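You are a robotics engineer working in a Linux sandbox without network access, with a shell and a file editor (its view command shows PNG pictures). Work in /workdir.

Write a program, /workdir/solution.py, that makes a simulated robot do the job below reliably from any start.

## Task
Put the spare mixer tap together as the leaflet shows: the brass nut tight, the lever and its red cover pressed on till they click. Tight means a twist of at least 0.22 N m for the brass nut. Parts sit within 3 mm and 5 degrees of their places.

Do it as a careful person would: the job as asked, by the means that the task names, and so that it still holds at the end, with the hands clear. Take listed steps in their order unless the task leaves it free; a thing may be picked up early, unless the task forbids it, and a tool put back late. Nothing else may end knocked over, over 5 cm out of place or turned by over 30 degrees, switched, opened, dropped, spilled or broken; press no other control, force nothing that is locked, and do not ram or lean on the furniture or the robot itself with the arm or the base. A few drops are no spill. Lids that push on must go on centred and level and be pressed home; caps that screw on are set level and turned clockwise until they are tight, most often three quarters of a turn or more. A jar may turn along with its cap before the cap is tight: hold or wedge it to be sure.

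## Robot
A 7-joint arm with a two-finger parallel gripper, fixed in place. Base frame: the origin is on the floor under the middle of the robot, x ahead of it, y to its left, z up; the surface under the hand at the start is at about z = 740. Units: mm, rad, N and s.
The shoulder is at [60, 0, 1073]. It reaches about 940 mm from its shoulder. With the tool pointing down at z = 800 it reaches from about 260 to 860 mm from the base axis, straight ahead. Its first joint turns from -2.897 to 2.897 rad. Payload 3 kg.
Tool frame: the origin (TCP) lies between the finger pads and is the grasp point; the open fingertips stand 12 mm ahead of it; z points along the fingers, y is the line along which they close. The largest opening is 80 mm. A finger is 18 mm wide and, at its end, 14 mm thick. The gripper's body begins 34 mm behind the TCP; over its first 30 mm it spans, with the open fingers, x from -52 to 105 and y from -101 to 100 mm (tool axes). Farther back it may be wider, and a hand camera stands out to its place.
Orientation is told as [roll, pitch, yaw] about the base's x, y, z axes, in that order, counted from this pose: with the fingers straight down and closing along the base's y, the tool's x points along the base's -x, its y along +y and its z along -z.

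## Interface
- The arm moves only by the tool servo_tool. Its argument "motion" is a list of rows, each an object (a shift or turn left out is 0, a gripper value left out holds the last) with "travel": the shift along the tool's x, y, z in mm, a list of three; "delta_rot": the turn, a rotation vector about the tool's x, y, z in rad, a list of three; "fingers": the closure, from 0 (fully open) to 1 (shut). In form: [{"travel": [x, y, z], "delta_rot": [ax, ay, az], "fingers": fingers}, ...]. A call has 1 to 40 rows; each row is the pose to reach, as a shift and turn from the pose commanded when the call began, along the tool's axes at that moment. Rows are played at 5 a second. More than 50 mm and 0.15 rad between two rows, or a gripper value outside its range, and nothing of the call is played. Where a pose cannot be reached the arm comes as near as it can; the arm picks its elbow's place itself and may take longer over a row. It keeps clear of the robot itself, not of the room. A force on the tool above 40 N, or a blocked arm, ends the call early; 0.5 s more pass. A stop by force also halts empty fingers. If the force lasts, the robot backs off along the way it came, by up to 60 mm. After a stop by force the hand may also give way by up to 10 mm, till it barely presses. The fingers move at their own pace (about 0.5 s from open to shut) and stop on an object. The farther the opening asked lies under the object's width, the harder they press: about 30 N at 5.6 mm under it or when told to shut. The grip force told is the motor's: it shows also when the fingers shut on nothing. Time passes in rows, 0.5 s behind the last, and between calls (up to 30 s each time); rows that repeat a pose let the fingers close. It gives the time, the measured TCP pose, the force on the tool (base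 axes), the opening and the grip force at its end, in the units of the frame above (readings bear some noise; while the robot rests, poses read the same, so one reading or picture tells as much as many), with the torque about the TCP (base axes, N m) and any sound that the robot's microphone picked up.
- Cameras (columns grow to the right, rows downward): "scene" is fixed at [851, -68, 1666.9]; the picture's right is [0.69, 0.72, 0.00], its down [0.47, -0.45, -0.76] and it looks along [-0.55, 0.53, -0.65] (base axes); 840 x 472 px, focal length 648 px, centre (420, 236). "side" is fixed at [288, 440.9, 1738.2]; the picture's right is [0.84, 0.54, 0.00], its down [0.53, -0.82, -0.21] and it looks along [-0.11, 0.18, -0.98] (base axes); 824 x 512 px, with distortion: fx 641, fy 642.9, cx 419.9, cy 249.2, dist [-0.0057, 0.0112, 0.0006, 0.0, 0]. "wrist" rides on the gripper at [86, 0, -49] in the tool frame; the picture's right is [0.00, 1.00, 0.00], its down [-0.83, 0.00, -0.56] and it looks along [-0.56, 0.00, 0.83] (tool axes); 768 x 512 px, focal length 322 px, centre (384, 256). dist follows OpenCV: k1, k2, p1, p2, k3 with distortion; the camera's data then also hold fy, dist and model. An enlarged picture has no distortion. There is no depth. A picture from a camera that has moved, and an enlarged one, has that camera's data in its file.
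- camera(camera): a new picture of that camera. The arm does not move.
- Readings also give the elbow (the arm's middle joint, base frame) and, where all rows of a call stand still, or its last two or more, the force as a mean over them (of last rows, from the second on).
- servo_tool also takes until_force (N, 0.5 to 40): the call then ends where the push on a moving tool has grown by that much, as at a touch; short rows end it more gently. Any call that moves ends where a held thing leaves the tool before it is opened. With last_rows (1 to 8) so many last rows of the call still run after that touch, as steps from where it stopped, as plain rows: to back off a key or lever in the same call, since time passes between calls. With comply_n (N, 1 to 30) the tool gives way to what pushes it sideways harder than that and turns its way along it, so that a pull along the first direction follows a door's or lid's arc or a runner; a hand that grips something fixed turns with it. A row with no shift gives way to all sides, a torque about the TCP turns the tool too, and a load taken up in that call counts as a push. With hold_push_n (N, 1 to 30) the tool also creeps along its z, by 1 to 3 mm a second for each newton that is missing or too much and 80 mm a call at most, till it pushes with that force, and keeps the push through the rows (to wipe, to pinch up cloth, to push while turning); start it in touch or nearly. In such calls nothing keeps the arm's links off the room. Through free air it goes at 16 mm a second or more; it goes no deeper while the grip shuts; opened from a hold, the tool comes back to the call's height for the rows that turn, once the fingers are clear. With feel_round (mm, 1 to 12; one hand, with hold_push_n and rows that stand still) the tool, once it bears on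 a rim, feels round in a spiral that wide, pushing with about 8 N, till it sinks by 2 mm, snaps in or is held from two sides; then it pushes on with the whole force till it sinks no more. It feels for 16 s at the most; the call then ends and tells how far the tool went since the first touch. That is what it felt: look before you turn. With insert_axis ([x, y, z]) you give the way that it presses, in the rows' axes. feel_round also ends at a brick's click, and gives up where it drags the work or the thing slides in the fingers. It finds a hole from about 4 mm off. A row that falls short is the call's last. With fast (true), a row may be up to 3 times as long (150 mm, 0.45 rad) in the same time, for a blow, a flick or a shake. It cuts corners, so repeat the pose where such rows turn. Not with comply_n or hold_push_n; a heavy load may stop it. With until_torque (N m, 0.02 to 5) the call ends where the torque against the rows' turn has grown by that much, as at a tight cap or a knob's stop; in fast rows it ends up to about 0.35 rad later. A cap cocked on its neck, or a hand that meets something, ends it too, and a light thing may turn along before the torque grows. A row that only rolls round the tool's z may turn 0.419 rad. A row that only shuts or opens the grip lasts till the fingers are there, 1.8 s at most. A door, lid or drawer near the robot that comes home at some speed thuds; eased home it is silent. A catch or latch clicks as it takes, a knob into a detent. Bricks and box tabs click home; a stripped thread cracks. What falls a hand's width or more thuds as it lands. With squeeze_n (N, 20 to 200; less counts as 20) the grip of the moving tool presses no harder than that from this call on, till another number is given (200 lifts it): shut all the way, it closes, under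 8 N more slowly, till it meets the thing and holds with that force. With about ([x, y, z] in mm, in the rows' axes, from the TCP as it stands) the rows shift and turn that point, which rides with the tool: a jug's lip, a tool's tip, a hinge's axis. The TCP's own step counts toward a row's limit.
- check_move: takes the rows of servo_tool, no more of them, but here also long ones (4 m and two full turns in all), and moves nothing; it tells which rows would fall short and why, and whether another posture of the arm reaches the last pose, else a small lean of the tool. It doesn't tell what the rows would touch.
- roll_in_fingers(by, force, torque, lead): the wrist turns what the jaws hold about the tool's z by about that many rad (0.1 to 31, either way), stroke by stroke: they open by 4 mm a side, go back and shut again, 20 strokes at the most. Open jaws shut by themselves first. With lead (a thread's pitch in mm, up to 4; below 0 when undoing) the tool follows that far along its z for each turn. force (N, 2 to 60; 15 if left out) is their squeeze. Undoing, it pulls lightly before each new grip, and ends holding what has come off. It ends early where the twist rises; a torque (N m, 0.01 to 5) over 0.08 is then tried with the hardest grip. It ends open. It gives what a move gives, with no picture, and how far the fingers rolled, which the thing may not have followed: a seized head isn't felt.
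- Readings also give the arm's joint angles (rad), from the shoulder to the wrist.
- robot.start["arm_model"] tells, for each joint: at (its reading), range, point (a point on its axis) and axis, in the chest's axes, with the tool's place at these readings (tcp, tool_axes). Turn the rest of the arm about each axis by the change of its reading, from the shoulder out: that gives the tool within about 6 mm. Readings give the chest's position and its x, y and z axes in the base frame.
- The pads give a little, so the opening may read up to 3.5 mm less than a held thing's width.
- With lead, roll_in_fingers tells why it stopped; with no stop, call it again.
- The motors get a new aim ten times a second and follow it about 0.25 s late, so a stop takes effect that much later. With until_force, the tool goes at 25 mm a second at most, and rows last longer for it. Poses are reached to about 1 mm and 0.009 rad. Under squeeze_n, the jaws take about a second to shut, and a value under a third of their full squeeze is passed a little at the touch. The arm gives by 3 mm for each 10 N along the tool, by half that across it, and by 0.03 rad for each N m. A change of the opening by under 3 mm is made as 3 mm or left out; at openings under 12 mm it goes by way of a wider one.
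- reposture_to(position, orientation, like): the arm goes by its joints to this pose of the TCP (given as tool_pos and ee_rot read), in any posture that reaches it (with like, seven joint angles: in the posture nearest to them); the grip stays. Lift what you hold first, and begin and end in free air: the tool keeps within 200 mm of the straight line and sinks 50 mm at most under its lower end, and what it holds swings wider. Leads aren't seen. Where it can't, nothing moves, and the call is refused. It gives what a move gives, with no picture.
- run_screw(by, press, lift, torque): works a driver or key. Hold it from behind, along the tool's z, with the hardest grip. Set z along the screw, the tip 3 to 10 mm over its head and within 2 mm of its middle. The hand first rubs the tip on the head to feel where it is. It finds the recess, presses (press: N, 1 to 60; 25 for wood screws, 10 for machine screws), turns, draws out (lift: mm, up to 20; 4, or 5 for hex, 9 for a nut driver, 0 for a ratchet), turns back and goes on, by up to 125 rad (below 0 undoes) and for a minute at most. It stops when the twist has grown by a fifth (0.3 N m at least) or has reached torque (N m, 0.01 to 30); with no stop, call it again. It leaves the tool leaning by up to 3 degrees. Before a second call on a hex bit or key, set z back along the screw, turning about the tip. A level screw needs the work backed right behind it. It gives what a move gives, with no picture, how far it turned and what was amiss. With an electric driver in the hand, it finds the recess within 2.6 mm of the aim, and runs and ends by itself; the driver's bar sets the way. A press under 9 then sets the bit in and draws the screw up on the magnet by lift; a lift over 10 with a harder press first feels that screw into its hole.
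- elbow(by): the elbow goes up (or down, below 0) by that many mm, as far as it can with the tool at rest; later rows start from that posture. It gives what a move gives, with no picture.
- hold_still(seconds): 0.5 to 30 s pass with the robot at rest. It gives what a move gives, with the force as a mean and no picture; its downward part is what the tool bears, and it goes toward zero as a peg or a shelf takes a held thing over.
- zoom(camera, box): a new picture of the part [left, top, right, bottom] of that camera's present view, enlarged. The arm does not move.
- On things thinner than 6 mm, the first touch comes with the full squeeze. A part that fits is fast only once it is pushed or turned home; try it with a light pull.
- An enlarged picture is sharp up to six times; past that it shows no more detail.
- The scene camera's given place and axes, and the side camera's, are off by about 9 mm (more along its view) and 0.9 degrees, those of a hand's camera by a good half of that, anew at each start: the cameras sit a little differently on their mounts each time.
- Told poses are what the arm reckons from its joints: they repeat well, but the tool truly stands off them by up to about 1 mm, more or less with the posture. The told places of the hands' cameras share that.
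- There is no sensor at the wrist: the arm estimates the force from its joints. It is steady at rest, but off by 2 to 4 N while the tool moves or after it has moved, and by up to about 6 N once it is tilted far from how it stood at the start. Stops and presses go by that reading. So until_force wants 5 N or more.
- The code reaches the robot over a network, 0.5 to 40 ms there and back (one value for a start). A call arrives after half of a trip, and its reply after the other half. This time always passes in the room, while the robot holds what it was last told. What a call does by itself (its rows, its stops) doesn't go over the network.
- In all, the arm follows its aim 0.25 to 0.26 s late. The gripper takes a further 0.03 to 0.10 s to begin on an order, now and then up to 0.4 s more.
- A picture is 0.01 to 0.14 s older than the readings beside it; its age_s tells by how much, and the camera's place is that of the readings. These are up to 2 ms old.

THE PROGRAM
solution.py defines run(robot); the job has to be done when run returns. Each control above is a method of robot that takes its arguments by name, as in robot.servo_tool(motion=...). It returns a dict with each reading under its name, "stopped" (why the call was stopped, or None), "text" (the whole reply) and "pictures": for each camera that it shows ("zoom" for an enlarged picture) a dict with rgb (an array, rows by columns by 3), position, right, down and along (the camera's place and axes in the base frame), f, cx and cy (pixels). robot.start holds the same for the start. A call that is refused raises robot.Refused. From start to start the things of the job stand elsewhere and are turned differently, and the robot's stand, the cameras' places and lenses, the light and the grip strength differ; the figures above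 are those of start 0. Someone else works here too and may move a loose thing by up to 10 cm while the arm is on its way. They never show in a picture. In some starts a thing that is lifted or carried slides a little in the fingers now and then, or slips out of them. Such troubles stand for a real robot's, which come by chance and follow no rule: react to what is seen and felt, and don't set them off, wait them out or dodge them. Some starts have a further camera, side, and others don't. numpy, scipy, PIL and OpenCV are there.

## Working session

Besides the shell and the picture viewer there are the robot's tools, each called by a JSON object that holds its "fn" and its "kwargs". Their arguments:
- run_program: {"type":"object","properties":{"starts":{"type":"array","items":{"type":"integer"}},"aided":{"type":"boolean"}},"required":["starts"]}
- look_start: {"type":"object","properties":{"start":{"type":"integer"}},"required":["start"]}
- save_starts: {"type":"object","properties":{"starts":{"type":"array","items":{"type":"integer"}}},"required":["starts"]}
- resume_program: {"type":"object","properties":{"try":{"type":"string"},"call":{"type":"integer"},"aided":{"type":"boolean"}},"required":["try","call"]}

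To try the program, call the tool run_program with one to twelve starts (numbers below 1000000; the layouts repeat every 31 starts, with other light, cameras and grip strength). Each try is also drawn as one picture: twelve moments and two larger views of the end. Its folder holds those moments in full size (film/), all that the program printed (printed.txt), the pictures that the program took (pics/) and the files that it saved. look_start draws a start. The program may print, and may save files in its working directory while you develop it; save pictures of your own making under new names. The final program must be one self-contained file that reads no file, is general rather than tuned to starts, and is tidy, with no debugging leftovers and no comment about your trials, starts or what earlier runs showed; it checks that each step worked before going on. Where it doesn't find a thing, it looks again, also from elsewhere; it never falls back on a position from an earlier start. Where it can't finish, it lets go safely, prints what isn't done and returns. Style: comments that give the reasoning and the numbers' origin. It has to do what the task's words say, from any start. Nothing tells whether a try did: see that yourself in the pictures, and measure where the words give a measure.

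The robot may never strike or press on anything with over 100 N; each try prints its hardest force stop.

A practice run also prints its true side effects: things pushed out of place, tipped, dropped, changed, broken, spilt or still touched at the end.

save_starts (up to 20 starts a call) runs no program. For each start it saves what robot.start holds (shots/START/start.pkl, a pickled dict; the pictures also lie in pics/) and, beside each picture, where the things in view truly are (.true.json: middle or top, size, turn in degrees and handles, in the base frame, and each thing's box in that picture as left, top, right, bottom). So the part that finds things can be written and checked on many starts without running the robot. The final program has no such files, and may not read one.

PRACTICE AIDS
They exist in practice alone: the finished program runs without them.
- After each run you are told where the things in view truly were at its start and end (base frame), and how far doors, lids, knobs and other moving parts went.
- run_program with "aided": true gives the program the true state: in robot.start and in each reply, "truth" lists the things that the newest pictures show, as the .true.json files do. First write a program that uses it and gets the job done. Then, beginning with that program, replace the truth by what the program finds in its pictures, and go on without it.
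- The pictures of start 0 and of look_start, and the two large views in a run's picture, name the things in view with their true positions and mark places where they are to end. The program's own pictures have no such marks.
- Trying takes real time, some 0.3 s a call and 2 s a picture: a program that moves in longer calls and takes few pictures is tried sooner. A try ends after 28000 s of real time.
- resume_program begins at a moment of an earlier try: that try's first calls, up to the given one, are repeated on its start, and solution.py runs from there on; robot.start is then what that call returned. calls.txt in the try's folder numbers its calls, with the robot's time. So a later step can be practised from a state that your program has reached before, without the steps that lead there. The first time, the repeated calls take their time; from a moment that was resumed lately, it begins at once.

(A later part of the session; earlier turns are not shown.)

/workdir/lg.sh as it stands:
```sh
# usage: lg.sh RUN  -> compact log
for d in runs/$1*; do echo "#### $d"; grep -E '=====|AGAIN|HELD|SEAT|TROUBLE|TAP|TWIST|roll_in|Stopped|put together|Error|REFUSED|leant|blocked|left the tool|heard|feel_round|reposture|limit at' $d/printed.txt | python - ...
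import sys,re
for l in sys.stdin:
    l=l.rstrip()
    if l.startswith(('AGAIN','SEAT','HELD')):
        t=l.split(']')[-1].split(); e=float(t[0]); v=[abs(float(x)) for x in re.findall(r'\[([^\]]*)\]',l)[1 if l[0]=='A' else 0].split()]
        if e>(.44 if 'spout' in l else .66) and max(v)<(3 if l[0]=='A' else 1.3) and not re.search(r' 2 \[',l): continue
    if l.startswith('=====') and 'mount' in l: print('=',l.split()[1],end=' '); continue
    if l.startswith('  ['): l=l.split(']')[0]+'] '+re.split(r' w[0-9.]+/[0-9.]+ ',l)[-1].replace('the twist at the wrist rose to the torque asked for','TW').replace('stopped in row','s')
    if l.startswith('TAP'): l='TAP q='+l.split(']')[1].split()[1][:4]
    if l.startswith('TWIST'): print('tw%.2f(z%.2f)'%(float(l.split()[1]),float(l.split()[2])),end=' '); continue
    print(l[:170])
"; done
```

{"fn": "run_program", "kwargs": {"starts": [5,41,45,6,9,15,62,63,65,66]}}

```text
start 5: the program ran to its end; ended at 469 s after 220 calls; force stops 0; side effects: none; picture: runs/023_start5/film.png
truly, at the start (base frame, mm): base seal middle [38.0, 566.0, 762.0], turned 6.0 degrees; plinth ring middle [431.0, 748.0, 747.0], turned 177.0 degrees; slip ring middle [28.0, 655.0, 762.0], turned 6.0 degrees; swivel spout middle [232.0, 473.0, 771.0], turned 171.0 degrees; slip ring middle [19.0, 745.0, 762.0], turned 6.0 degrees; tap cartridge middle [518.0, 614.0, 774.0], turned -94.0 degrees; dome cover middle [448.0, 587.0, 758.0], turned -81.0 degrees; brass nut middle [287.0, 784.0, 748.0], turned 81.0 degrees; spare tap lever middle [262.0, 704.0, 758.0], turned 11.0 degrees; screw cover middle [372.0, 705.0, 746.0], turned 15.0 degrees; rail knob middle [-205.0, 578.0, 752.0], turned 0.0 degrees; rail knob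 middle [-145.0, 578.0, 752.0], turned 0.0 degrees
truly, at the end (base frame, mm): base seal middle [229.0, 618.0, 754.0], turned 0.0 degrees; plinth ring middle [230.0, 618.0, 764.0], turned -170.0 degrees; slip ring middle [28.0, 655.0, 762.0], turned 10.0 degrees; swivel spout middle [156.0, 618.0, 814.0], turned 0.0 degrees; slip ring middle [230.0, 619.0, 830.0], turned -10.0 degrees; tap cartridge middle [518.0, 614.0, 774.0], turned -94.0 degrees; dome cover middle [448.0, 587.0, 758.0], turned -81.0 degrees; brass nut middle [350.0, 570.0, 748.0], turned 116.0 degrees; spare tap lever middle [478.0, 431.0, 758.0], turned -14.0 degrees; screw cover middle [372.0, 705.0, 746.0], turned 15.0 degrees; tap leaflet middle [230.0, 937.0, 873.0], turned 0.0 degrees; tap parts board middle [-16.0, 651.0, 766.0], turned 6.0 degrees
0.32 -0.12] w72.0/0.0 
      miss [-0.05 -0.22  0.  ] [0. 0. 0.]
  [215] pic
SEAT slip ring 1 [-0.43 -0.27 -2.86] [ 0.22 -0.55  0.  ] 0.72 0.21383064985275269
  [216] t461.8 13  [229.5 617.6 943.0] [0.007 -0.007 0.403] F[0.4 1.2 0.0] T[-0.05 0.09 0.04] w80.1/0.1 
      miss [-0.46 -0.12 -0.04] [ 9.19 -3.69 -1.12]
  [217] pic
  [218] t465.9 18  [229.9 617.5 943.3] [0.002 0.003 2.206] F[1.7 0.3 -1.3] T[0.12 0.41 -0.1] w80.1/0.0 
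      miss [-0.06 -0.22  0.2 ] [-3.6  -0.17  1.86]
  [219] pic
SEAT slip ring 2 [-0.28  0.21 -3.04] [-0.42 -0.74  0.  ] 0.73 0.12418000400066376
Stopped: the slip ring hangs on the tap where the fingers can't take it. Not done: slip ring, cartridge, brass nut, dome cover, lever, red cover.
  [220] t468.8 10  [230.0 617.8 1080.3] [0.002 0.003 2.206] F[1.9 -1.1 0.3] T[0.18 0.28 -0.06] w80.1/0.1 
      miss [ 0.3   0.2  -0.25] [1.05 1.48 0.45]
real 718.5167016983032
================================================================================================================================================================================================================================================================================================================================================================================================================================================================================================================================================================================================================================================================================================================================================================================================================================================================================================================================================================================================================================================================================================================================================================================================================================================================================================================================================================================================================================================================================================================================================================================================================================================================

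start 41: the program ran to its end; ended at 702 s after 368 calls; force stops 0; side effects: none; picture: runs/023_start41/film.png
truly, at the start (base frame, mm): base seal middle [96.0, 583.0, 762.0], turned -9.0 degrees; plinth ring middle [479.0, 674.0, 747.0], turned 3.0 degrees; slip ring middle [110.0, 672.0, 762.0], turned -9.0 degrees; swivel spout middle [-20.0, 625.0, 779.0], turned 74.0 degrees; slip ring middle [123.0, 761.0, 762.0], turned -9.0 degrees; tap cartridge middle [273.0, 832.0, 774.0], turned -85.0 degrees; dome cover middle [381.0, 735.0, 758.0], turned -157.0 degrees; brass nut middle [601.0, 563.0, 748.0], turned -6.0 degrees; spare tap lever middle [254.0, 539.0, 758.0], turned -43.0 degrees; screw cover middle [201.0, 837.0, 746.0], turned -63.0 degrees; rail knob middle [-155.0, 628.0, 752.0], turned 0.0 degrees; rail knob middle [-95.0, 628.0, 752.0], turned 0.0 degrees; cutlery pot middle [-125.0, 723.0, 787.0], turned 0.0 degrees
truly, at the end (base frame, mm): base seal middle [281.0, 668.0, 754.0], turned -23.0 degrees; plinth ring middle [280.0, 668.0, 764.0], turned 6.0 degrees; slip ring middle [280.0, 668.0, 774.0], turned -66.0 degrees; swivel spout middle [206.0, 669.0, 819.0], turned -1.0 degrees; slip ring middle [280.0, 668.0, 835.0], turned 169.0 degrees; tap cartridge middle [280.0, 668.0, 859.0], turned -179.0 degrees; dome cover middle [280.0, 668.0, 856.0], turned -152.0 degrees; brass nut middle [280.0, 668.0, 855.0], turned -1.0 degrees; spare tap lever middle [242.0, 668.0, 895.0], turned 0.0 degrees; screw cover middle [280.0, 668.0, 908.0], turned 147.0 degrees; tap parts board middle [65.0, 679.0, 766.0], turned -9.0 degrees; tap leaflet middle [280.0, 987.0, 873.0], turned 0.0 degrees
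4 -0.9 ]
DOWN red cover 162.52587563377267 [-0.3 -0.6  1. ]
  [364] t692.5 18 until_force=15 [279.2 669.2 916.2] [0.004 -0.014 1.256] F[-0.7 0.1 1.5] T[0.09 -0.09 0.11] w16.5/33.1 stopped in row 11: FORCE
      miss [ 0.  -0.1 13.9] [0. 0. 0.]
  [365] t695.7 18 until_force=21 [279.1 668.9 915.1] [0.004 -0.014 1.256] F[-0.7 0.7 0.1] T[-0.03 -0.02 0.05] w16.5/32.8 heard: snap | stopped in row 14: FORCE
      miss [-0.1 -0.3 12.9] [0. 0. 0.]
  [366] t697.2 3  [279.1 669.0 915.1] [0.004 -0.014 1.256] F[0.4 0.5 -1.0] T[0.16 0.08 0.16] w33.6/0.1 
  [367] t699.4 8  [279.0 667.8 975.2] [0.004 -0.014 1.256] F[-0.3 -1.4 -0.7] T[0.47 0.07 -0.11] w33.6/0.0 
      miss [-0.07 -0.33  0.11] [0. 0. 0.]
The tap is put together.
  [368] t701.7 9  [279.0 667.9 1080.1] [0.004 -0.014 1.258] F[-0.7 -0.1 -0.3] T[0.07 -0.08 -0.13] w33.6/0.1 
      miss [ 0.    0.1  -0.12] [-0.  0.  2.]
real 1112.0721299648285
=============================================================================================================================================================================================================================================================================================================================================================================================================================================================================================================================================================================================================================================================================================================================================================================================================================================================================================================================================================================================================================================================================================================================================================================================================================================================================================================================================================================================================================================================================================================================================================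===================================================================================================

start 45: the program ran to its end; ended at 608 s after 306 calls; force stops 0; side effects: none; picture: runs/023_start45/film.png
truly, at the start (base frame, mm): base seal middle [565.0, 104.0, 762.0], turned -93.0 degrees; plinth ring middle [732.0, -128.0, 747.0], turned 90.0 degrees; slip ring middle [655.0, 100.0, 762.0], turned -93.0 degrees; swivel spout middle [699.0, 236.0, 779.0], turned -145.0 degrees; slip ring middle [745.0, 95.0, 762.0], turned -93.0 degrees; tap cartridge middle [603.0, -300.0, 774.0], turned -113.0 degrees; dome cover middle [751.0, 0.0, 758.0], turned 87.0 degrees; brass nut middle [693.0, -291.0, 748.0], turned -61.0 degrees; spare tap lever middle [902.0, -250.0, 758.0], turned 153.0 degrees; screw cover middle [511.0, -120.0, 746.0], turned 170.0 degrees; tap parts board middle [657.0, 145.0, 766.0], turned -93.0 degrees
truly, at the end (base frame, mm): base seal middle [618.0, -30.0, 755.0], turned -116.0 degrees; plinth ring middle [618.0, -30.0, 764.0], turned 104.0 degrees; slip ring middle [618.0, -30.0, 774.0], turned -69.0 degrees; swivel spout middle [618.0, 44.0, 819.0], turned -90.0 degrees; slip ring middle [618.0, -29.0, 835.0], turned -134.0 degrees; tap cartridge middle [618.0, -30.0, 859.0], turned -87.0 degrees; dome cover middle [618.0, -29.0, 856.0], turned 107.0 degrees; brass nut middle [618.0, -30.0, 855.0], turned -64.0 degrees; spare tap lever middle [617.0, 8.0, 895.0], turned -89.0 degrees; screw cover middle [618.0, -30.0, 908.0], turned -178.0 degrees; tap parts board middle [657.0, 145.0, 766.0], turned -93.0 degrees; tap leaflet middle [927.0, 40.0, 873.0], turned -89.0 degrees
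red cover 162.66232816826368 [ 0.1 -0.7  0. ]
  [302] t599.1 18 until_force=15 [619.9 -30.4 916.8] [0.005 -0.005 -0.044] F[-0.7 -0.9 -0.2] T[0.1 0.03 0.19] w16.6/45.0 stopped in row 10: FORCE
      miss [ 0.  0. 14.] [0. 0. 0.]
  [303] t602.0 18 until_force=21 [619.7 -30.3 915.5] [0.003 -0.005 -0.042] F[-2.9 -2.4 0.7] T[0.07 0.06 0.13] w16.6/45.0 heard: snap | stopped in row 12: FORCE
      miss [-0.2  0.1 12.7] [-2.    0.09  1.99]
  [304] t603.3 3  [621.0 -29.2 915.5] [0.004 -0.005 -0.044] F[-0.3 -1.7 -1.9] T[0.28 -0.09 0.06] w33.6/0.1 
  [305] t605.5 8  [620.6 -29.1 975.4] [0.004 -0.005 -0.044] F[-0.1 0.5 -2.2] T[-0.04 0.02 0.13] w33.6/0.1 
      miss [-0.09  0.33 -0.1 ] [0. 0. 0.]
The tap is put together.
  [306] t607.8 9  [620.3 -29.9 1080.0] [0.002 -0.005 -0.044] F[0.0 -1.3 -1.3] T[0.09 0.03 0.01] w33.6/0.0 
      miss [-0.3  -0.8  -0.11] [-2.    0.09 -0.01]
real 985.8472466468811
=============================================================================================================================================================================================================================================================================================================================================================================================================================================================================================================================================================================================================================================================================================================================================================================================================================================================================================================================================================================================================================================================================================================================================================================================================================================================================================================================================================================================================================================================================================================================================================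===================================================================================================

start 6: the program ran to its end; ended at 586 s after 288 calls; force stops 0; side effects: none; picture: runs/023_start6/film.png
truly, at the start (base frame, mm): base seal middle [83.0, 575.0, 762.0], turned -4.0 degrees; plinth ring middle [306.0, 482.0, 747.0], turned -133.0 degrees; slip ring middle [89.0, 665.0, 762.0], turned -4.0 degrees; swivel spout middle [296.0, 476.0, 771.0], turned 172.0 degrees; slip ring middle [96.0, 754.0, 762.0], turned -4.0 degrees; tap cartridge middle [416.0, 721.0, 774.0], turned 47.0 degrees; dome cover middle [329.0, 371.0, 758.0], turned 129.0 degrees; brass nut middle [213.0, 727.0, 748.0], turned -105.0 degrees; spare tap lever middle [435.0, 588.0, 758.0], turned 7.0 degrees; screw cover middle [526.0, 713.0, 746.0], turned 141.0 degrees
truly, at the end (base frame, mm): base seal middle [231.0, 618.0, 754.0], turned -22.0 degrees; plinth ring middle [230.0, 617.0, 764.0], turned 107.0 degrees; slip ring middle [231.0, 618.0, 774.0], turned -20.0 degrees; swivel spout middle [156.0, 619.0, 819.0], turned -1.0 degrees; slip ring middle [230.0, 618.0, 835.0], turned -20.0 degrees; tap cartridge middle [230.0, 618.0, 859.0], turned 63.0 degrees; dome cover middle [230.0, 618.0, 856.0], turned 150.0 degrees; brass nut middle [230.0, 618.0, 855.0], turned 71.0 degrees; spare tap lever middle [193.0, 617.0, 895.0], turned 1.0 degrees; screw cover middle [230.0, 618.0, 908.0], turned 88.0 degrees; tap parts board middle [45.0, 668.0, 766.0], turned -4.0 degrees; tap leaflet middle [270.0, 936.0, 873.0], turned 0.0 degrees
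7 -1.62 -0.04]
DOWN red cover 162.58866032405922 [-1.4 -1.4  0.6]
  [284] t576.7 18 until_force=15 [229.9 619.5 916.7] [0.0 -0.006 1.295] F[-0.4 -1.4 0.5] T[0.11 -0.04 0.17] w16.8/41.5 stopped in row 11: FORCE
      miss [ 0.3  0.1 14. ] [0. 0. 0.]
  [285] t579.8 18 until_force=21 [229.9 619.1 915.7] [0.0 -0.007 1.295] F[-0.5 -1.6 0.0] T[0.18 0.0 0.17] w16.8/41.2 heard: snap | stopped in row 13: FORCE
      miss [ 0.  -0.4 13. ] [ 0.96 -0.27 -0.  ]
  [286] t581.1 3  [229.9 619.1 915.6] [0.0 -0.007 1.295] F[-1.1 -1.2 -1.0] T[0.2 -0.01 0.17] w33.7/0.0 
  [287] t583.3 8  [229.2 619.0 975.4] [0.0 -0.007 1.295] F[-1.6 -1.4 -0.7] T[0.24 -0.19 0.16] w33.7/0.1 
      miss [-0.59  0.3  -0.2 ] [0. 0. 0.]
The tap is put together.
  [288] t585.6 9  [229.8 618.8 1080.2] [0.0 -0.007 1.295] F[-1.3 -0.3 -1.4] T[0.16 -0.3 0.03] w33.7/0.1 
      miss [ 0.6  -0.2  -0.01] [0. 0. 0.]
real 926.0005750656128
=============================================================================================================================================================================================================================================================================================================================================================================================================================================================================================================================================================================================================================================================================================================================================================================================================================================================================================================================================================================================================================================================================================================================================================================================================================================================================================================================================================================================================================================================================================================================================================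===================================================================================================

start 9: the program ran to its end; ended at 675 s after 331 calls; force stops 0; side effects: none; picture: runs/023_start9/film.png
truly, at the start (base frame, mm): base seal middle [26.0, 540.0, 762.0], turned -7.0 degrees; plinth ring middle [355.0, 762.0, 747.0], turned 138.0 degrees; slip ring middle [37.0, 629.0, 762.0], turned -7.0 degrees; swivel spout middle [-54.0, 624.0, 797.0], turned -97.0 degrees; slip ring middle [48.0, 719.0, 762.0], turned -7.0 degrees; tap cartridge middle [147.0, 704.0, 774.0], turned -174.0 degrees; dome cover middle [258.0, 765.0, 758.0], turned -64.0 degrees; brass nut middle [200.0, 472.0, 748.0], turned -168.0 degrees; spare tap lever middle [459.0, 633.0, 758.0], turned 97.0 degrees; screw cover middle [540.0, 727.0, 746.0], turned -26.0 degrees; tap parts board middle [-8.0, 635.0, 766.0], turned -7.0 degrees
truly, at the end (base frame, mm): base seal middle [230.0, 617.0, 754.0], turned -131.0 degrees; plinth ring middle [230.0, 618.0, 764.0], turned 145.0 degrees; slip ring middle [231.0, 618.0, 774.0], turned -106.0 degrees; swivel spout middle [156.0, 618.0, 819.0], turned 0.0 degrees; slip ring middle [230.0, 618.0, 835.0], turned -74.0 degrees; tap cartridge middle [230.0, 618.0, 859.0], turned -10.0 degrees; dome cover middle [230.0, 618.0, 856.0], turned -64.0 degrees; brass nut middle [230.0, 618.0, 855.0], turned 172.0 degrees; spare tap lever middle [193.0, 619.0, 895.0], turned 0.0 degrees; screw cover middle [230.0, 618.0, 908.0], turned 107.0 degrees; tap leaflet middle [230.0, 937.0, 873.0], turned 0.0 degrees; tap parts board middle [-8.0, 635.0, 766.0], turned -7.0 degrees
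 cover 162.7202847043692 [-1.1  1.7  0. ]
  [327] t665.3 18 until_force=15 [230.1 619.5 916.6] [-0.012 -0.002 1.307] F[0.0 2.7 1.0] T[-0.21 0.08 0.11] w16.7/29.0 stopped in row 11: FORCE
      miss [ 0.1  0.7 14.2] [-0.  0. -2.]
  [328] t669.1 18 until_force=21 [230.1 619.5 914.3] [-0.01 -0.009 1.307] F[-0.6 3.2 -0.5] T[-0.21 0.02 0.13] w16.7/28.9 heard: snap | stopped in row 17: FORCE
      miss [ 0.   0.  11.7] [7.28 0.11 0.01]
  [329] t670.5 3  [229.9 619.0 913.9] [-0.01 -0.009 1.307] F[-0.8 3.0 -1.2] T[-0.18 -0.08 0.15] w33.7/0.2 
  [330] t672.6 8  [228.7 618.9 974.1] [-0.012 -0.009 1.307] F[-0.5 0.6 -1.4] T[0.02 -0.21 0.23] w33.7/0.0 
      miss [-0.48  0.26  0.21] [-0.52 -1.93 -0.02]
The tap is put together.
  [331] t674.9 9  [228.7 619.4 1079.7] [-0.012 -0.009 1.307] F[-1.3 1.5 -2.4] T[-0.13 -0.21 0.16] w33.7/0.0 
      miss [ 0.    0.5  -0.33] [0. 0. 0.]
real 1023.8855137825012
=============================================================================================================================================================================================================================================================================================================================================================================================================================================================================================================================================================================================================================================================================================================================================================================================================================================================================================================================================================================================================================================================================================================================================================================================================================================================================================================================================================================================================================================================================================================================================================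===================================================================================================

start 15: the program ran to its end; ended at 551 s after 290 calls; force stops 0; side effects: none; picture: runs/023_start15/film.png
truly, at the start (base frame, mm): base seal middle [433.0, 482.0, 762.0], turned -43.0 degrees; plinth ring middle [699.0, 257.0, 747.0], turned 125.0 degrees; slip ring middle [494.0, 548.0, 762.0], turned -43.0 degrees; swivel spout middle [428.0, 331.0, 771.0], turned -65.0 degrees; slip ring middle [556.0, 614.0, 762.0], turned -43.0 degrees; tap cartridge middle [632.0, 471.0, 774.0], turned -133.0 degrees; dome cover middle [611.0, 133.0, 758.0], turned -101.0 degrees; brass nut middle [719.0, 378.0, 748.0], turned -67.0 degrees; spare tap lever middle [842.0, 205.0, 758.0], turned 52.0 degrees; screw cover middle [721.0, 465.0, 746.0], turned -46.0 degrees; rail knob middle [271.0, 617.0, 752.0], turned -45.0 degrees; tap parts board middle [461.0, 579.0, 766.0], turned -43.0 degrees; cutlery pot middle [317.0, 706.0, 787.0], turned -45.0 degrees; rail knob middle [228.0, 660.0, 752.0], turned -45.0 degrees
truly, at the end (base frame, mm): base seal middle [564.0, 381.0, 754.0], turned -70.0 degrees; plinth ring middle [564.0, 380.0, 764.0], turned 135.0 degrees; slip ring middle [564.0, 380.0, 774.0], turned -59.0 degrees; swivel spout middle [512.0, 433.0, 819.0], turned -45.0 degrees; slip ring middle [565.0, 380.0, 835.0], turned -58.0 degrees; tap cartridge middle [565.0, 380.0, 859.0], turned 76.0 degrees; dome cover middle [564.0, 380.0, 856.0], turned -80.0 degrees; brass nut middle [564.0, 380.0, 855.0], turned -80.0 degrees; spare tap lever middle [538.0, 407.0, 895.0], turned -46.0 degrees; screw cover middle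 [565.0, 380.0, 908.0], turned -46.0 degrees; tap parts board middle [461.0, 579.0, 766.0], turned -43.0 degrees; tap leaflet middle [790.0, 606.0, 873.0], turned -45.0 degrees
.53  0.05]
DOWN red cover 162.72483663051446 [-0.4 -0.7  1.6]
  [286] t541.7 18 until_force=15 [565.5 380.6 916.0] [0.004 -0.018 0.642] F[-0.5 -1.4 2.2] T[0.02 0.03 0.13] w16.9/28.9 stopped in row 11: FORCE
      miss [ 0.8  0.2 13.7] [0. 0. 0.]
  [287] t545.0 18 until_force=21 [565.2 380.5 914.8] [0.002 -0.019 0.642] F[0.3 -2.7 2.2] T[0.12 0.04 0.21] w16.9/29.3 heard: snap | stopped in row 14: FORCE
      miss [-0.3 -0.1 12.8] [-1.   -2.   -0.04]
  [288] t546.3 3  [565.2 380.1 914.5] [0.002 -0.019 0.642] F[1.5 -2.4 0.4] T[0.09 0.13 0.19] w33.8/0.0 
  [289] t548.5 8  [564.0 379.6 974.0] [0.002 -0.019 0.642] F[-1.1 -0.6 -1.7] T[-0.05 -0.12 0.06] w33.8/0.1 
      miss [-0.36  0.28 -0.49] [0. 0. 0.]
The tap is put together.
  [290] t550.8 9  [564.6 379.8 1080.6] [0.002 -0.019 0.642] F[-0.7 -0.6 -2.2] T[0.0 0.07 -0.1] w33.8/0.0 
      miss [0.6  0.2  0.43] [0. 0. 0.]
real 869.7029211521149
============================================================================================================================================================================================================================================================================================================================================================================================================================================================================================================================================================================================================================================================================================================================================================================================================================================================================================================================================================================================================================================================================================================================================================================================================================================================================================================================================================================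====================================================================================================================================================================================================================================================================================

start 62: the program ran to its end; ended at 624 s after 316 calls; force stops 0; side effects: none; picture: runs/023_start62/film.png
truly, at the start (base frame, mm): base seal middle [57.0, 570.0, 762.0], turned 3.0 degrees; plinth ring middle [447.0, 564.0, 747.0], turned 13.0 degrees; slip ring middle [52.0, 660.0, 762.0], turned 3.0 degrees; swivel spout middle [201.0, 659.0, 775.0], turned 82.0 degrees; slip ring middle [47.0, 750.0, 762.0], turned 3.0 degrees; tap cartridge middle [467.0, 688.0, 774.0], turned -149.0 degrees; dome cover middle [374.0, 662.0, 758.0], turned -22.0 degrees; brass nut middle [212.0, 482.0, 748.0], turned -83.0 degrees; spare tap lever middle [368.0, 798.0, 758.0], turned 177.0 degrees; screw cover middle [343.0, 595.0, 746.0], turned -159.0 degrees; rail knob middle [-205.0, 578.0, 752.0], turned 0.0 degrees; cutlery pot middle [-175.0, 673.0, 787.0], turned 0.0 degrees; rail knob middle [-145.0, 578.0, 752.0], turned 0.0 degrees; tap parts board middle [7.0, 658.0, 766.0], turned 3.0 degrees; rack base middle [-410.0, 623.0, 755.0], turned 0.0 degrees
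truly, at the end (base frame, mm): base seal middle [230.0, 618.0, 754.0], turned -13.0 degrees; plinth ring middle [230.0, 618.0, 764.0], turned -130.0 degrees; slip ring middle [230.0, 619.0, 774.0], turned -12.0 degrees; swivel spout middle [156.0, 618.0, 819.0], turned 0.0 degrees; slip ring middle [229.0, 618.0, 835.0], turned 3.0 degrees; tap cartridge middle [230.0, 618.0, 859.0], turned -135.0 degrees; dome cover middle [230.0, 618.0, 856.0], turned -15.0 degrees; brass nut middle [230.0, 618.0, 855.0], turned -103.0 degrees; spare tap lever middle [192.0, 617.0, 895.0], turned 1.0 degrees; screw cover middle [230.0, 618.0, 908.0], turned -151.0 degrees; tap parts board middle [7.0, 658.0, 766.0], turned 3.0 degrees; tap leaflet middle [230.0, 937.0, 873.0], turned 0.0 degrees
4.36] [ 0.88 -1.42  0.03]
DOWN red cover 162.76054751881247 [0. 0. 0.]
  [312] t614.1 18 until_force=15 [229.6 617.8 917.4] [-0.002 -0.007 1.302] F[0.8 -0.5 1.3] T[0.15 0.19 -0.1] w16.8/32.0 stopped in row 11: FORCE
      miss [-0.2  0.3 13.9] [0. 0. 0.]
  [313] t618.2 18 until_force=21 [229.5 618.2 913.9] [0.0 -0.018 1.302] F[1.9 -0.6 3.0] T[0.25 0.21 0.02] w16.8/32.4 heard: snap | stopped in row 18: FORCE
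      miss [-0.1  0.4 10.5] [11.14 -0.99  0.02]
  [314] t619.5 3  [229.7 618.4 913.5] [0.0 -0.018 1.302] F[0.5 -0.5 0.9] T[-0.01 0.09 0.07] w33.8/0.1 
  [315] t621.6 8  [229.5 617.6 974.2] [0.0 -0.018 1.302] F[1.3 2.2 -0.6] T[-0.35 0.08 -0.04] w33.8/0.0 
      miss [0.09 0.24 0.71] [0. 0. 0.]
The tap is put together.
  [316] t623.9 9  [229.7 617.9 1079.6] [0.0 -0.018 1.302] F[1.4 0.4 -1.6] T[0.27 0.12 -0.01] w33.8/0.0 
      miss [ 0.2   0.3  -0.57] [0. 0. 0.]
real 969.4028811454773
================================================================================================================================================================================================================================================================================================================================================================================================================================================================================================================================================================================================================================================================================================================================================================================================================================================================================================================================================================================================================================================================================================================================================================================================================================================================================================================================================================================================================================================================================================================================================================================================================================================================

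start 63: the program ran to its end; ended at 696 s after 319 calls; force stops 0; side effects: none; picture: runs/023_start63/film.png
truly, at the start (base frame, mm): base seal middle [25.0, 580.0, 762.0], turned 5.0 degrees; plinth ring middle [135.0, 499.0, 747.0], turned -152.0 degrees; slip ring middle [17.0, 670.0, 762.0], turned 5.0 degrees; swivel spout middle [-139.0, 532.0, 760.0], turned 121.0 degrees; slip ring middle [9.0, 759.0, 762.0], turned 5.0 degrees; tap cartridge middle [433.0, 586.0, 774.0], turned 60.0 degrees; dome cover middle [276.0, 702.0, 758.0], turned 78.0 degrees; brass nut middle [158.0, 723.0, 748.0], turned -100.0 degrees; spare tap lever middle [405.0, 734.0, 758.0], turned -143.0 degrees; screw cover middle [230.0, 783.0, 746.0], turned 113.0 degrees; tap parts board middle [-28.0, 666.0, 766.0], turned 5.0 degrees
truly, at the end (base frame, mm): base seal middle [181.0, 618.0, 754.0], turned 0.0 degrees; plinth ring middle [180.0, 618.0, 764.0], turned -156.0 degrees; slip ring middle [181.0, 618.0, 774.0], turned -7.0 degrees; swivel spout middle [106.0, 618.0, 819.0], turned 0.0 degrees; slip ring middle [180.0, 618.0, 835.0], turned -15.0 degrees; tap cartridge middle [180.0, 618.0, 859.0], turned 78.0 degrees; dome cover middle [180.0, 618.0, 856.0], turned 81.0 degrees; brass nut middle [180.0, 618.0, 855.0], turned -126.0 degrees; spare tap lever middle [143.0, 617.0, 895.0], turned 1.0 degrees; screw cover middle [180.0, 618.0, 908.0], turned 118.0 degrees; tap parts board middle [-28.0, 666.0, 766.0], turned 5.0 degrees; tap leaflet middle [195.0, 933.0, 873.0], turned 0.0 degrees
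 -2.77  0.  ]
DOWN red cover 162.59914137955866 [-0.7 -2.   1.3]
  [315] t686.5 18 until_force=15 [180.5 618.1 916.9] [-0.004 -0.007 1.38] F[-0.3 -2.4 2.2] T[0.0 0.04 0.11] w16.8/38.5 stopped in row 11: FORCE
      miss [ 0.   0.1 13.9] [0. 0. 0.]
  [316] t689.6 18 until_force=21 [180.3 617.8 915.7] [-0.004 -0.007 1.38] F[-1.8 -5.6 1.9] T[0.09 0.06 0.12] w16.8/39.2 heard: snap | stopped in row 13: FORCE
      miss [-0.2 -0.3 12.8] [0. 0. 0.]
  [317] t691.2 3  [180.3 617.8 915.6] [-0.004 -0.007 1.38] F[-0.5 -1.9 0.1] T[0.08 0.05 0.12] w33.8/0.0 
  [318] t693.3 8  [180.5 617.3 975.7] [-0.004 -0.007 1.38] F[-1.3 -0.7 -0.4] T[-0.13 -0.04 0.1] w33.8/0.0 
      miss [ 0.52 -0.13  0.1 ] [0. 0. 0.]
The tap is put together.
  [319] t695.6 9  [180.5 616.9 1080.2] [-0.004 -0.007 1.38] F[-0.1 -0.6 -0.8] T[-0.03 0.14 0.16] w33.8/0.1 
      miss [ 0.   -0.4  -0.01] [0. 0. 0.]
real 1071.8840420246124
=============================================================================================================================================================================================================================================================================================================================================================================================================================================================================================================================================================================================================================================================================================================================================================================================================================================================================================================================================================================================================================================================================================================================================================================================================================================================================================================================================================================================================================================================================================================================================================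===================================================================================================

start 65: the program ran to its end; ended at 642 s after 318 calls; force stops 0; side effects: none; picture: runs/023_start65/film.png
truly, at the start (base frame, mm): base seal middle [478.0, 79.0, 762.0], turned -102.0 degrees; plinth ring middle [659.0, -356.0, 747.0], turned 169.0 degrees; slip ring middle [566.0, 60.0, 762.0], turned -102.0 degrees; swivel spout middle [568.0, 152.0, 797.0], turned 168.0 degrees; slip ring middle [654.0, 42.0, 762.0], turned -102.0 degrees; tap cartridge middle [413.0, -131.0, 774.0], turned -37.0 degrees; dome cover middle [508.0, -83.0, 758.0], turned 38.0 degrees; brass nut middle [591.0, -271.0, 748.0], turned -61.0 degrees; spare tap lever middle [441.0, -343.0, 758.0], turned -101.0 degrees; screw cover middle [535.0, -207.0, 746.0], turned -78.0 degrees; tap parts board middle [575.0, 105.0, 766.0], turned -102.0 degrees
truly, at the end (base frame, mm): base seal middle [618.0, -130.0, 754.0], turned 154.0 degrees; plinth ring middle [618.0, -130.0, 764.0], turned -174.0 degrees; slip ring middle [618.0, -130.0, 835.0], turned -122.0 degrees; swivel spout middle [618.0, -56.0, 819.0], turned -90.0 degrees; slip ring middle [618.0, -130.0, 774.0], turned 125.0 degrees; tap cartridge middle [618.0, -130.0, 859.0], turned -28.0 degrees; dome cover middle [618.0, -130.0, 856.0], turned 32.0 degrees; brass nut middle [618.0, -130.0, 855.0], turned -46.0 degrees; spare tap lever middle [617.0, -92.0, 895.0], turned -90.0 degrees; screw cover middle [618.0, -130.0, 908.0], turned -68.0 degrees; tap leaflet middle [908.0, -137.0, 873.0], turned -85.0 degrees; tap parts board middle [575.0, 105.0, 766.0], turned -102.0 degrees
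129.5 916.3] [-0.003 -0.017 -0.222] F[-0.7 2.9 3.4] T[-0.17 -0.13 0.14] w17.1/32.0 
      miss [0.29 0.03 2.18] [-2.02 -2.7  -0.13]
ENTRY red cover 162.18137647621495 [-0.7  2.9  3.4]
DOWN red cover 162.18137647621495 [-0.7  2.9  3.4]
  [315] t636.1 18 until_force=15 [617.0 -129.3 915.1] [-0.003 -0.017 -0.222] F[0.7 2.7 0.8] T[-0.21 -0.18 0.08] w17.1/32.0 heard: snap | stopped in row 11: FORCE
      miss [ 0.2  0.2 12.8] [0. 0. 0.]
  [316] t637.4 3  [617.5 -130.5 915.3] [-0.003 -0.017 -0.222] F[1.0 2.5 -1.0] T[-0.24 -0.07 0.01] w34.1/0.0 
  [317] t639.5 8  [616.3 -129.5 974.9] [-0.003 -0.017 -0.222] F[0.1 1.2 -1.1] T[-0.02 -0.27 -0.22] w34.1/0.0 
      miss [-0.24  0.6  -0.39] [0. 0. 0.]
The tap is put together.
  [318] t641.8 9  [616.3 -129.8 1080.4] [-0.003 -0.017 -0.222] F[-0.5 -1.6 -1.2] T[0.17 -0.26 -0.33] w34.1/0.1 
      miss [ 0.   -0.3   0.11] [0. 0. 0.]
real 964.9801771640778
=============================================================================================================================================================================================================================================================================================================================================================================================================================================================================================================================================================================================================================================================================================================================================================================================================================================================================================================================================================================================================================================================================================================================================================================================================================================================================================================================================================================================================================================================================================================================================================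===================================================================================================

start 66: the program ran to its end; ended at 543 s after 270 calls; force stops 0; side effects: none; picture: runs/023_start66/film.png
truly, at the start (base frame, mm): base seal middle [544.0, 182.0, 762.0], turned -78.0 degrees; plinth ring middle [834.0, -87.0, 747.0], turned -158.0 degrees; slip ring middle [632.0, 201.0, 762.0], turned -78.0 degrees; swivel spout middle [467.0, 160.0, 771.0], turned 98.0 degrees; slip ring middle [720.0, 220.0, 762.0], turned -78.0 degrees; tap cartridge middle [782.0, -188.0, 774.0], turned 177.0 degrees; dome cover middle [556.0, -71.0, 758.0], turned 58.0 degrees; brass nut middle [783.0, 21.0, 748.0], turned 63.0 degrees; spare tap lever middle [686.0, -209.0, 758.0], turned 60.0 degrees; screw cover middle [483.0, -172.0, 746.0], turned -74.0 degrees
truly, at the end (base frame, mm): base seal middle [668.0, 20.0, 754.0], turned -89.0 degrees; plinth ring middle [668.0, 20.0, 764.0], turned -164.0 degrees; slip ring middle [668.0, 20.0, 774.0], turned -99.0 degrees; swivel spout middle [669.0, 94.0, 819.0], turned -90.0 degrees; slip ring middle [668.0, 21.0, 835.0], turned -90.0 degrees; tap cartridge middle [668.0, 20.0, 859.0], turned -166.0 degrees; dome cover middle [668.0, 21.0, 856.0], turned 66.0 degrees; brass nut middle [668.0, 20.0, 855.0], turned 9.0 degrees; spare tap lever middle [667.0, 58.0, 895.0], turned -88.0 degrees; screw cover middle [668.0, 20.0, 908.0], turned -49.0 degrees; tap leaflet middle [987.0, 20.0, 873.0], turned -90.0 degrees; tap parts board middle [622.0, 245.0, 766.0], turned -78.0 degrees

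DOWN red cover 162.6813279448544 [-1.  -0.6  1.2]
  [266] t534.0 18 until_force=15 [669.5 19.8 917.1] [0.0 -0.002 0.033] F[-1.5 -0.1 1.4] T[-0.21 -0.04 0.03] w17.2/30.4 stopped in row 10: FORCE
      miss [ 0.1  0.  14. ] [0. 0. 0.]
  [267] t537.6 18 until_force=21 [669.3 19.7 915.1] [-0.002 -0.009 0.031] F[-0.3 -0.9 0.9] T[-0.13 -0.04 -0.04] w17.0/30.1 heard: snap | stopped in row 15: FORCE
      miss [-0.2 -0.1 12. ] [-1.77 -7.06 -2.01]
  [268] t538.9 3  [669.3 20.0 914.6] [-0.002 -0.009 0.031] F[0.4 -0.4 -0.3] T[-0.22 0.03 -0.05] w34.1/0.0 
  [269] t541.0 8  [668.9 20.0 975.3] [-0.002 -0.009 0.031] F[-0.1 0.4 -2.0] T[-0.2 -0.04 -0.07] w34.1/0.0 
      miss [ 0.14 -0.1   0.7 ] [0. 0. 0.]
The tap is put together.
  [270] t543.4 9  [669.1 19.7 1079.7] [-0.002 -0.009 0.031] F[0.2 -1.5 -0.2] T[-0.25 -0.13 -0.09] w34.1/0.1 
      miss [ 0.2  -0.3  -0.43] [0. 0. 0.]
real 860.4480812549591
==============================================================================================================================================================================================================================================================================================================================================================================================================================================================================================================================================================================================================================================================================================================================================================================================================================================================================================================================================================================================================================================================================================================================================================================================================================================================================================================================================================================================================================================================================================================================================================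==================================================================================================
```

```bash
cd /workdir; sh lg.sh 023 | cut -c1-200
```

```text
#### runs/023_start15
TAP q=0.83
= 0 = 1 = 2 ===== 3 red cover [699.99  -2.76 740.07] [ 0.1   0.37 14.1 ] 33.8
===== 3 lever [618.02 266.27 740.  ] [ 0.89 -0.51 20.53] 59
= 3 = 4 = 5 = 6   [183] fingers rolled: 17.977 | strokes: 7
  [190] fingers rolled: 1.117 | strokes: 3 | stopped: TW
tw0.51(z-0.10) = 7 = 8   [264] heard: snap | s 14: FORCE
= 9   [287] heard: snap | s 14: FORCE
The tap is put together.
==========================================================================================================================================================================
#### runs/023_start41
TAP q=0.77
= 0 ===== 1 plinth ring [456.14 502.66 740.11] [ 0.39  0.   14.06] 74.5
AGAIN plinth ring [477.12 674.23 739.96] [-1.6  -0.73 -0.04] [ 0. -0.  0.] 0.07 0.0
TROUBLE the plinth ring isn't where it was
= 1 = 2 ===== 3 dome cover [430.53 521.83 740.  ] [ 0.15  0.36 23.06] 73.4
AGAIN dome cover [381.32 735.41 739.77] [ 0.42  0.11 -0.23] [ 0.  0. -0.] 0.6 0.9268926382064819
===== 3 cartridge [181.56 443.66 740.  ] [ 0.23  0.23 49.43] 39.1
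===== 3 red cover [ 45.68 439.77 740.02] [ 0.    0.02 15.97] 33.8
= 3 = 4 = 5 = 6   [238] fingers rolled: 17.802 | strokes: 7
  [243] fingers rolled: 1.117 | strokes: 3 | stopped: TW
tw0.63(z0.03) = 7 = 8   [337] heard: snap | s 17: FORCE
= 9   [365] heard: snap | s 14: FORCE
The tap is put together.
==========================================================================================================================================================================
#### runs/023_start45
TAP q=0.78
= 0   [42] heard: thud
= 1   [53] s 4: the held thing left the tool; the commanded pose is now the measured one
TROUBLE the plinth ring slipped in the fingers
SEAT plinth ring 2 [ 0.85 -0.15 -0.84] [-0.03  0.   -0.  ] 0.34 0.0027806118596345186
SEAT plinth ring 2 [ 2.27  1.09 99.13] [ 1.14  4.16 -0.  ] 0.25 0.0912088006734848
SEAT plinth ring 2 [-1.28  0.94 83.31] [-2.32  9.55 -0.43] 0.32 0.03484206274151802
SEAT plinth ring 2 [-1.18  1.2  83.51] [-1.23  9.09 -0.05] 0.32 0.034829031676054
SEAT plinth ring 2 [-1.76 -0.19 70.12] [-0.61  5.13 -0.02] 0.3 0.1340496987104416
SEAT plinth ring 2 [-1.67 -0.09 69.9 ] [-0.34  5.01 -0.04] 0.3 0.13431969285011292
SEAT plinth ring 2 [ 0.78 -2.35 61.31] [-0.53  2.9  -0.22] 0.23 0.12197375297546387
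SEAT plinth ring 2 [-0.59 -0.15 53.98] [-0.37  1.66  0.01] 0.25 0.13602323830127716
SEAT plinth ring 2 [ 0.94  1.02 41.95] [ 1.44 -3.65 -0.17] 0.28 0.07056509703397751
SEAT plinth ring 2 [-0.83  0.4  36.94] [-0.34 -0.07  0.04] 0.27 0.056073594838380814
SEAT plinth ring 2 [ 0.01  0.75 32.19] [ 3.44 -0.23 -0.07] 0.28 0.0327436588704586
SEAT plinth ring 2 [ 1.74 -0.72 28.3 ] [-3.34 -6.8   0.2 ] 0.32 0.028620390221476555
SEAT plinth ring 2 [ 3.11 -0.39 22.28] [-1.02  1.15 -0.03] 0.27 0.039117470383644104
SEAT plinth ring 2 [-2.19 -0.32  8.13] [ 0.04  9.22 -0.02] 0.41 0.0041762529872357845
SEAT plinth ring 2 [ 1.22 -0.13 -0.28] [ -7.2  -11.13  -0.73] 0.39 0.0030306309927254915
= 1 = 2 ===== 3 lever [ 504.84 -406.65  741.63] [-0.23 -0.23 28.43] 59
AGAIN lever [ 869.19 -232.82  740.67] [-0.76 -2.34  0.67] [ 0.    0.   -0.02] 0.61 0.8801771402359009
= 3 = 4 HELD slip ring [-0.18  0.26 -1.67] [-0.16  0.33  0.01] 0.83
= 5 = 6   [200] fingers rolled: 17.994 | strokes: 7
  [204] fingers rolled: 1.1 | strokes: 3 | stopped: TW
tw0.73(z0.05) = 7 = 8 AGAIN lever [ 506.47 -406.32  740.49] [ 1.94 -0.25  0.49] [-0.   -0.    0.13] 0.6 0.8276758790016174
  [276] heard: snap | s 16: FORCE
= 9   [303] heard: snap | s 12: FORCE
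The tap is put together.
==========================================================================================================================================================================
#### runs/023_start5
TAP q=0.77
= 0 ===== 1 plinth ring [476.24 432.14 740.1 ] [ 0.89  0.51 15.53] 74.5
  [49] s 8: the held thing left the tool; the commanded pose is now the measured one
TROUBLE the plinth ring slipped in the fingers
SEAT plinth ring 2 [-0.49  0.74 -0.45] [ 0.22 -0.24  0.  ] 0.32 0.001145016634836793
SEAT plinth ring 2 [  0.7    0.98 100.64] [-0.77 -2.91 -0.05] 0.17 0.07515458017587662
SEAT plinth ring 2 [ 0.07  0.89 82.15] [-7.28  2.54 -0.06] 0.26 0.07089293748140335
SEAT plinth ring 2 [-1.05 -2.22 76.39] [-17.88   1.75  -0.45] 0.17 0.014724352397024632
SEAT plinth ring 2 [ 0.57  0.93 71.33] [ 2.52 -2.02 -0.08] 0.29 0.04344215989112854
SEAT plinth ring 2 [ 0.3   0.96 70.53] [ 1.66 -1.18 -0.06] 0.27 0.04620002582669258
SEAT plinth ring 2 [ 4.41  4.46 61.7 ] [-6.56  8.57  0.39] 0.18 0.046410541981458664
SEAT plinth ring 2 [-0.64 -0.07 51.97] [ 2.52  0.34 -0.06] 0.18 0.04316973686218262
SEAT plinth ring 2 [-0.16  0.45 46.4 ] [-0.51 -1.07  0.05] 0.21 0.02089354768395424
SEAT plinth ring 2 [-0.81 -0.37 34.5 ] [ 1.9   0.75 -0.03] 0.22 0.012628644704818726
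SEAT plinth ring 2 [-0.28 -0.57 31.81] [ 3.37 -3.78 -0.04] 0.22 0.005370114929974079
SEAT plinth ring 2 [-1.48 -0.2  29.17] [1.07 3.62 0.08] 0.24 0.00523710623383522
SEAT plinth ring 2 [ 3.62 -1.59 18.96] [ 1.88 -7.12 -0.04] 0.26 0.0026827524416148663
SEAT plinth ring 2 [-1.66 -2.73  6.28] [-10.24   2.82   0.15] 0.36 0.000970066525042057
SEAT plinth ring 2 [-0.94  1.34  0.64] [15.13  6.92  0.43] 0.39 0.0011256940197199583
===== 1 plinth ring [476.24 432.14 740.1 ] [ 0.94  0.39 15.53] 74.5
= 1 = 2   [111] s 6: the held thing left the tool; the commanded pose is now the measured one
TROUBLE the slip ring slipped in the fingers
SEAT slip ring 2 [-0.03 -0.15 -3.25] [ 0.13 -0.17 -0.  ] 0.71 0.08954448252916336
===== 3 lever [512.98 422.59 740.  ] [-0. -0. 19.] 59
===== 3 brass nut [ 25.04 418.54 740.  ] [ 0.28  0.68 15.24] 65.7
  [139] s 4: the held thing left the tool; the commanded pose is now the measured one
TROUBLE the brass nut slipped in the fingers
===== 3 brass nut [347.94 571.57 740.  ] [ 0.28  0.68 15.24] 65.7
= 3 SEAT spout 1 [-0.23  0.02 -0.16] [-0.03 -0.18  0.65] 0.43 0.7294216752052307
= 4 SEAT slip ring 1 [-0.43 -0.27 -2.86] [ 0.22 -0.55  0.  ] 0.72 0.21383064985275269
SEAT slip ring 2 [-0.28  0.21 -3.04] [-0.42 -0.74  0.  ] 0.73 0.12418000400066376
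Stopped: the slip ring hangs on the tap where the fingers can't take it. Not done: slip ring, cartridge, brass nut, dome cover, lever, red cover.
==========================================================================================================================================================================
#### runs/023_start6
TAP q=0.80
= 0 ===== 1 spout [ 94.73 431.69 746.66] [-0.64  0.37 41.24] 71
= 1 = 2 SEAT slip ring 1 [-0.09  0.24  0.31] [-0.34  0.07  0.  ] 0.65 0.39175188541412354
===== 3 cartridge [477.29 431.12 740.  ] [ 0.37  0.1  48.06] 39.1
===== 3 red cover [587.61 362.26 740.02] [ 0.02  0.01 15.97] 33.8
= 3 = 4 = 5 = 6   [193] fingers rolled: 17.977 | strokes: 7
  [198] fingers rolled: 1.99 | strokes: 3 | stopped: TW
tw0.54(z0.16) = 7 = 8   [268] heard: snap | s 14: FORCE
= 9   [285] heard: snap | s 13: FORCE
The tap is put together.
==========================================================================================================================================================================
#### runs/023_start62
TAP q=0.79
===== 0 spout [428.97 471.56 746.66] [-0.38 -0.05 41.06] 71
= 0 = 1 = 2 ===== 3 red cover [568.91 388.08 740.1 ] [-0. -0. 13.] 33.8
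===== 3 lever [ 80.88 402.46 740.  ] [-0.   -0.02 40.97] 23.6
===== 3 cartridge [377.6  555.63 740.  ] [ 0.39  0.   48.06] 39.1
= 3 = 4 = 5 = 6   [208] fingers rolled: 17.977 | strokes: 7
  [212] fingers rolled: 2.793 | strokes: 4 | stopped: TW
tw0.43(z0.02) = 7 AGAIN dome cover [374.88 661.67 739.84] [ 0.25  0.38 -0.16] [0. 0. 0.] 0.57 0.9564073085784912
= 8   [289] heard: snap | s 14: FORCE
= 9   [313] heard: snap | s 18: FORCE
The tap is put together.
==========================================================================================================================================================================
#### runs/023_start63
TAP q=0.78
= 0 SEAT base seal 1 [-0.14 -0.57 -0.86] [ 0.35 -0.26  0.  ] 0.22 0.0385887548327446
SEAT base seal 2 [-0.07 -0.16 -0.42] [ 0.02  0.03 -0.  ] 0.21 0.09012281894683838
SEAT base seal 2 [-1.14  0.03 95.93] [ 1.03 -9.25 -0.26] 0.31 0.14427322149276733
SEAT base seal 2 [-0.27  0.97 93.82] [ -8.69 -14.42   0.27] 0.32 0.1780446469783783
SEAT base seal 2 [-0.53  0.33 84.41] [-0.02  3.12  0.04] 0.4 0.5726070404052734
SEAT base seal 2 [ 0.46  0.39 70.05] [-1.91 -9.85  0.49] 0.83 0.8971230983734131
SEAT base seal 2 [ 0.46  0.4  69.9 ] [-1.91 -9.85  0.17] 0.83 0.8908531665802002
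SEAT base seal 2 [ 0.46  0.42 69.76] [-1.89 -9.81  0.08] 0.83 0.8836724758148193
SEAT base seal 2 [ 0.46  0.44 69.63] [-1.88 -9.8   0.  ] 0.83 0.8783020973205566
SEAT base seal 2 [ 1.84  1.85 58.56] [ 2.17 -1.01  0.03] 0.35 0.628255307674408
SEAT base seal 2 [ 2.15  2.06 52.69] [-1.46  3.89  0.04] 0.31 0.4979555904865265
SEAT base seal 2 [ 4.78  1.76 44.57] [-6.25  3.44 -0.01] 0.26 0.4100405275821686
SEAT base seal 2 [-0.2  -1.56 32.82] [ 2.4  -0.98 -0.02] 0.16 0.25830551981925964
SEAT base seal 2 [ 0.18  1.62 26.85] [5.75 3.06 0.02] 0.17 0.2273615300655365
SEAT base seal 2 [ 0.5   1.63 22.68] [-4.09  1.32  0.01] 0.17 0.18651369214057922
SEAT base seal 2 [ 1.45  4.69 12.9 ] [-5.22  0.66 -0.04] 0.15 0.17670702934265137
SEAT base seal 2 [4.28 5.94 5.56] [ 2.95 -1.92 -0.01] 0.17 0.22579926252365112
= 1 = 2 SEAT slip ring 1 [0.07 0.17 0.17] [-0.23  0.14  0.  ] 0.66 0.19277836382389069
===== 3 spout [ -8.22 419.52 767.42] [-65.41  -4.96  43.68] 35.6
===== 3 spout [-171.43  439.32  748.63] [ 0.54 -2.03 59.91] 71
AGAIN spout [-11.31 419.41 765.91] [-3.04 -0.39 -0.  ] [ 0.   -0.01 -0.01] 0.54 0.9879821538925171
===== 3 brass nut [215.16 433.04 740.1 ] [ 0. -0. 13.] 65.7
===== 3 red cover [384.23 431.82 740.07] [ 0.1   0.37 14.1 ] 33.8
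= 3 AGAIN spout [-170.57  444.81  747.78] [0.58 5.15 1.12] [-0.01  0.    0.02] 0.61 0.9507278800010681
TROUBLE the spout lies 7 mm from where it was
= 3 = 4 = 5 = 6   [210] fingers rolled: 17.977 | strokes: 7
  [217] fingers rolled: 3.997 | strokes: 3
  [222] fingers rolled: 3.211 | strokes: 5 | stopped: TW
tw0.44(z0.19) = 7 = 8 AGAIN lever [375.98 710.81 740.17] [0.82 0.02 0.17] [ 0.   -0.    0.01] 0.61 0.8392431735992432
  [296] heard: snap | s 13: FORCE
= 9 AGAIN red cover [387.96 429.74 740.27] [ 3.69 -2.32  0.27] [ 0. -0. -0.] 0.83 0.9761040210723877
  [316] heard: snap | s 13: FORCE
The tap is put together.
==========================================================================================================================================================================
#### runs/023_start65
TAP q=0.80
= 0 SEAT base seal 1 [-0.59  0.26 -0.91] [-0.21 -0.41  0.  ] 0.24 0.10876873880624771
SEAT base seal 2 [-0.29 -0.03 -0.55] [ 0.04 -0.07 -0.  ] 0.24 0.151189386844635
SEAT base seal 2 [ 1.5  -0.13 95.61] [-1.58 10.74  0.29] 0.33 0.15416982769966125
SEAT base seal 2 [-0.02 -0.3  84.49] [-0.94  1.09 -0.16] 0.37 0.5197142362594604
SEAT base seal 2 [ 0.05 -0.26 83.9 ] [-0.73  1.51 -0.06] 0.38 0.5310920476913452
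SEAT base seal 2 [ 0.68 -0.15 68.54] [ 1.8  -8.52 -0.14] 0.82 0.9357987642288208
SEAT base seal 2 [ 0.69 -0.15 68.37] [ 1.82 -8.34 -0.  ] 0.82 0.9362330436706543
SEAT base seal 2 [ 0.7  -0.15 68.19] [ 1.85 -8.18  0.01] 0.83 0.9303399324417114
SEAT base seal 2 [ 0.71 -0.15 68.02] [ 1.89 -8.    0.03] 0.83 0.9251977205276489
SEAT base seal 2 [ 0.72 -0.15 67.84] [ 1.92 -7.8   0.05] 0.82 0.9224033355712891
SEAT base seal 2 [ 1.78  3.42 47.74] [3.21 6.62 0.19] 0.36 0.4850214123725891
SEAT base seal 2 [ 1.98  3.08 46.59] [1.32 6.27 0.37] 0.34 0.47647643089294434
SEAT base seal 2 [ 3.82 -0.84 32.37] [ 2.33  6.09 -0.13] 0.23 0.29081833362579346
SEAT base seal 2 [ 3.8  -0.72 23.06] [-0.97 -9.55  0.18] 0.25 0.3012862801551819
SEAT base seal 2 [ 4.39 -0.22 19.48] [-1.66  0.84 -0.  ] 0.22 0.26324886083602905
SEAT base seal 2 [ 4.57 -0.38 15.7 ] [2.69 1.44 0.02] 0.22 0.24517442286014557
SEAT base seal 2 [ 5.2  -0.87  9.07] [ 0.53  8.01 -0.08] 0.19 0.21868690848350525
= 1 = 2 ===== 3 slip ring [ 418.17 -530.39  740.1 ] [-0. -0. 13.] 72.2
===== 3 red cover [ 558.9  -400.87  740.1 ] [-0. -0. 13.] 33.8
= 3 = 4 = 5 = 6   [198] fingers rolled: 17.994 | strokes: 7
  [204] fingers rolled: 3.229 | strokes: 4 | stopped: TW
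tw0.40(z-0.13) = 7 = 8 AGAIN lever [ 432.21 -379.91  739.99] [-0.44 -1.72 -0.01] [ 0.    0.   -0.01] 0.02 0.0
TROUBLE the lever isn't where it was
= 8   [295] heard: snap | s 13: FORCE
= 9   [315] heard: snap | s 11: FORCE
The tap is put together.
==========================================================================================================================================================================
#### runs/023_start66
TAP q=0.79
= 0 = 1 = 2 ===== 3 slip ring [ 532.21 -301.03  741.1 ] [ 0. -0. 12.] 72.2
= 3 = 4 = 5 = 6   [166] fingers rolled: 17.977 | strokes: 7
  [172] fingers rolled: 1.798 | strokes: 3 | stopped: TW
tw0.54(z-0.07) = 7 = 8   [246] heard: snap | s 14: FORCE
= 9   [267] heard: snap | s 15: FORCE
The tap is put together.
==========================================================================================================================================================================
#### runs/023_start9
TAP q=0.77
= 0 HELD base seal [-1.81 -0.45 -0.76] [ 1.36 -0.12 -0.  ] 0.89
===== 1 plinth ring [385.36 455.79 740.  ] [ 0.52  0.52 15.24] 74.5
= 1 = 2 ===== 3 dome cover [385.36 455.79 740.  ] [ 0.24  0.31 21.06] 73.4
===== 3 red cover [549.15 412.71 740.36] [-0.88 -2.12 19.37] 33.8
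= 3 = 4 = 5 = 6 AGAIN brass nut [205.36 476.52 740.  ] [3.36 1.95 0.  ] [-0. -0. -0.] 0.1 0.27589529752731323
TROUBLE the brass nut isn't where it was
= 6   [218] fingers rolled: 17.977 | strokes: 7
  [225] fingers rolled: 2.845 | strokes: 4 | stopped: TW
tw0.39(z0.23) = 7 = 8   [306] heard: snap | s 14: FORCE
= 9   [328] heard: snap | s 17: FORCE
The tap is put together.
==========================================================================================================================================================================
```

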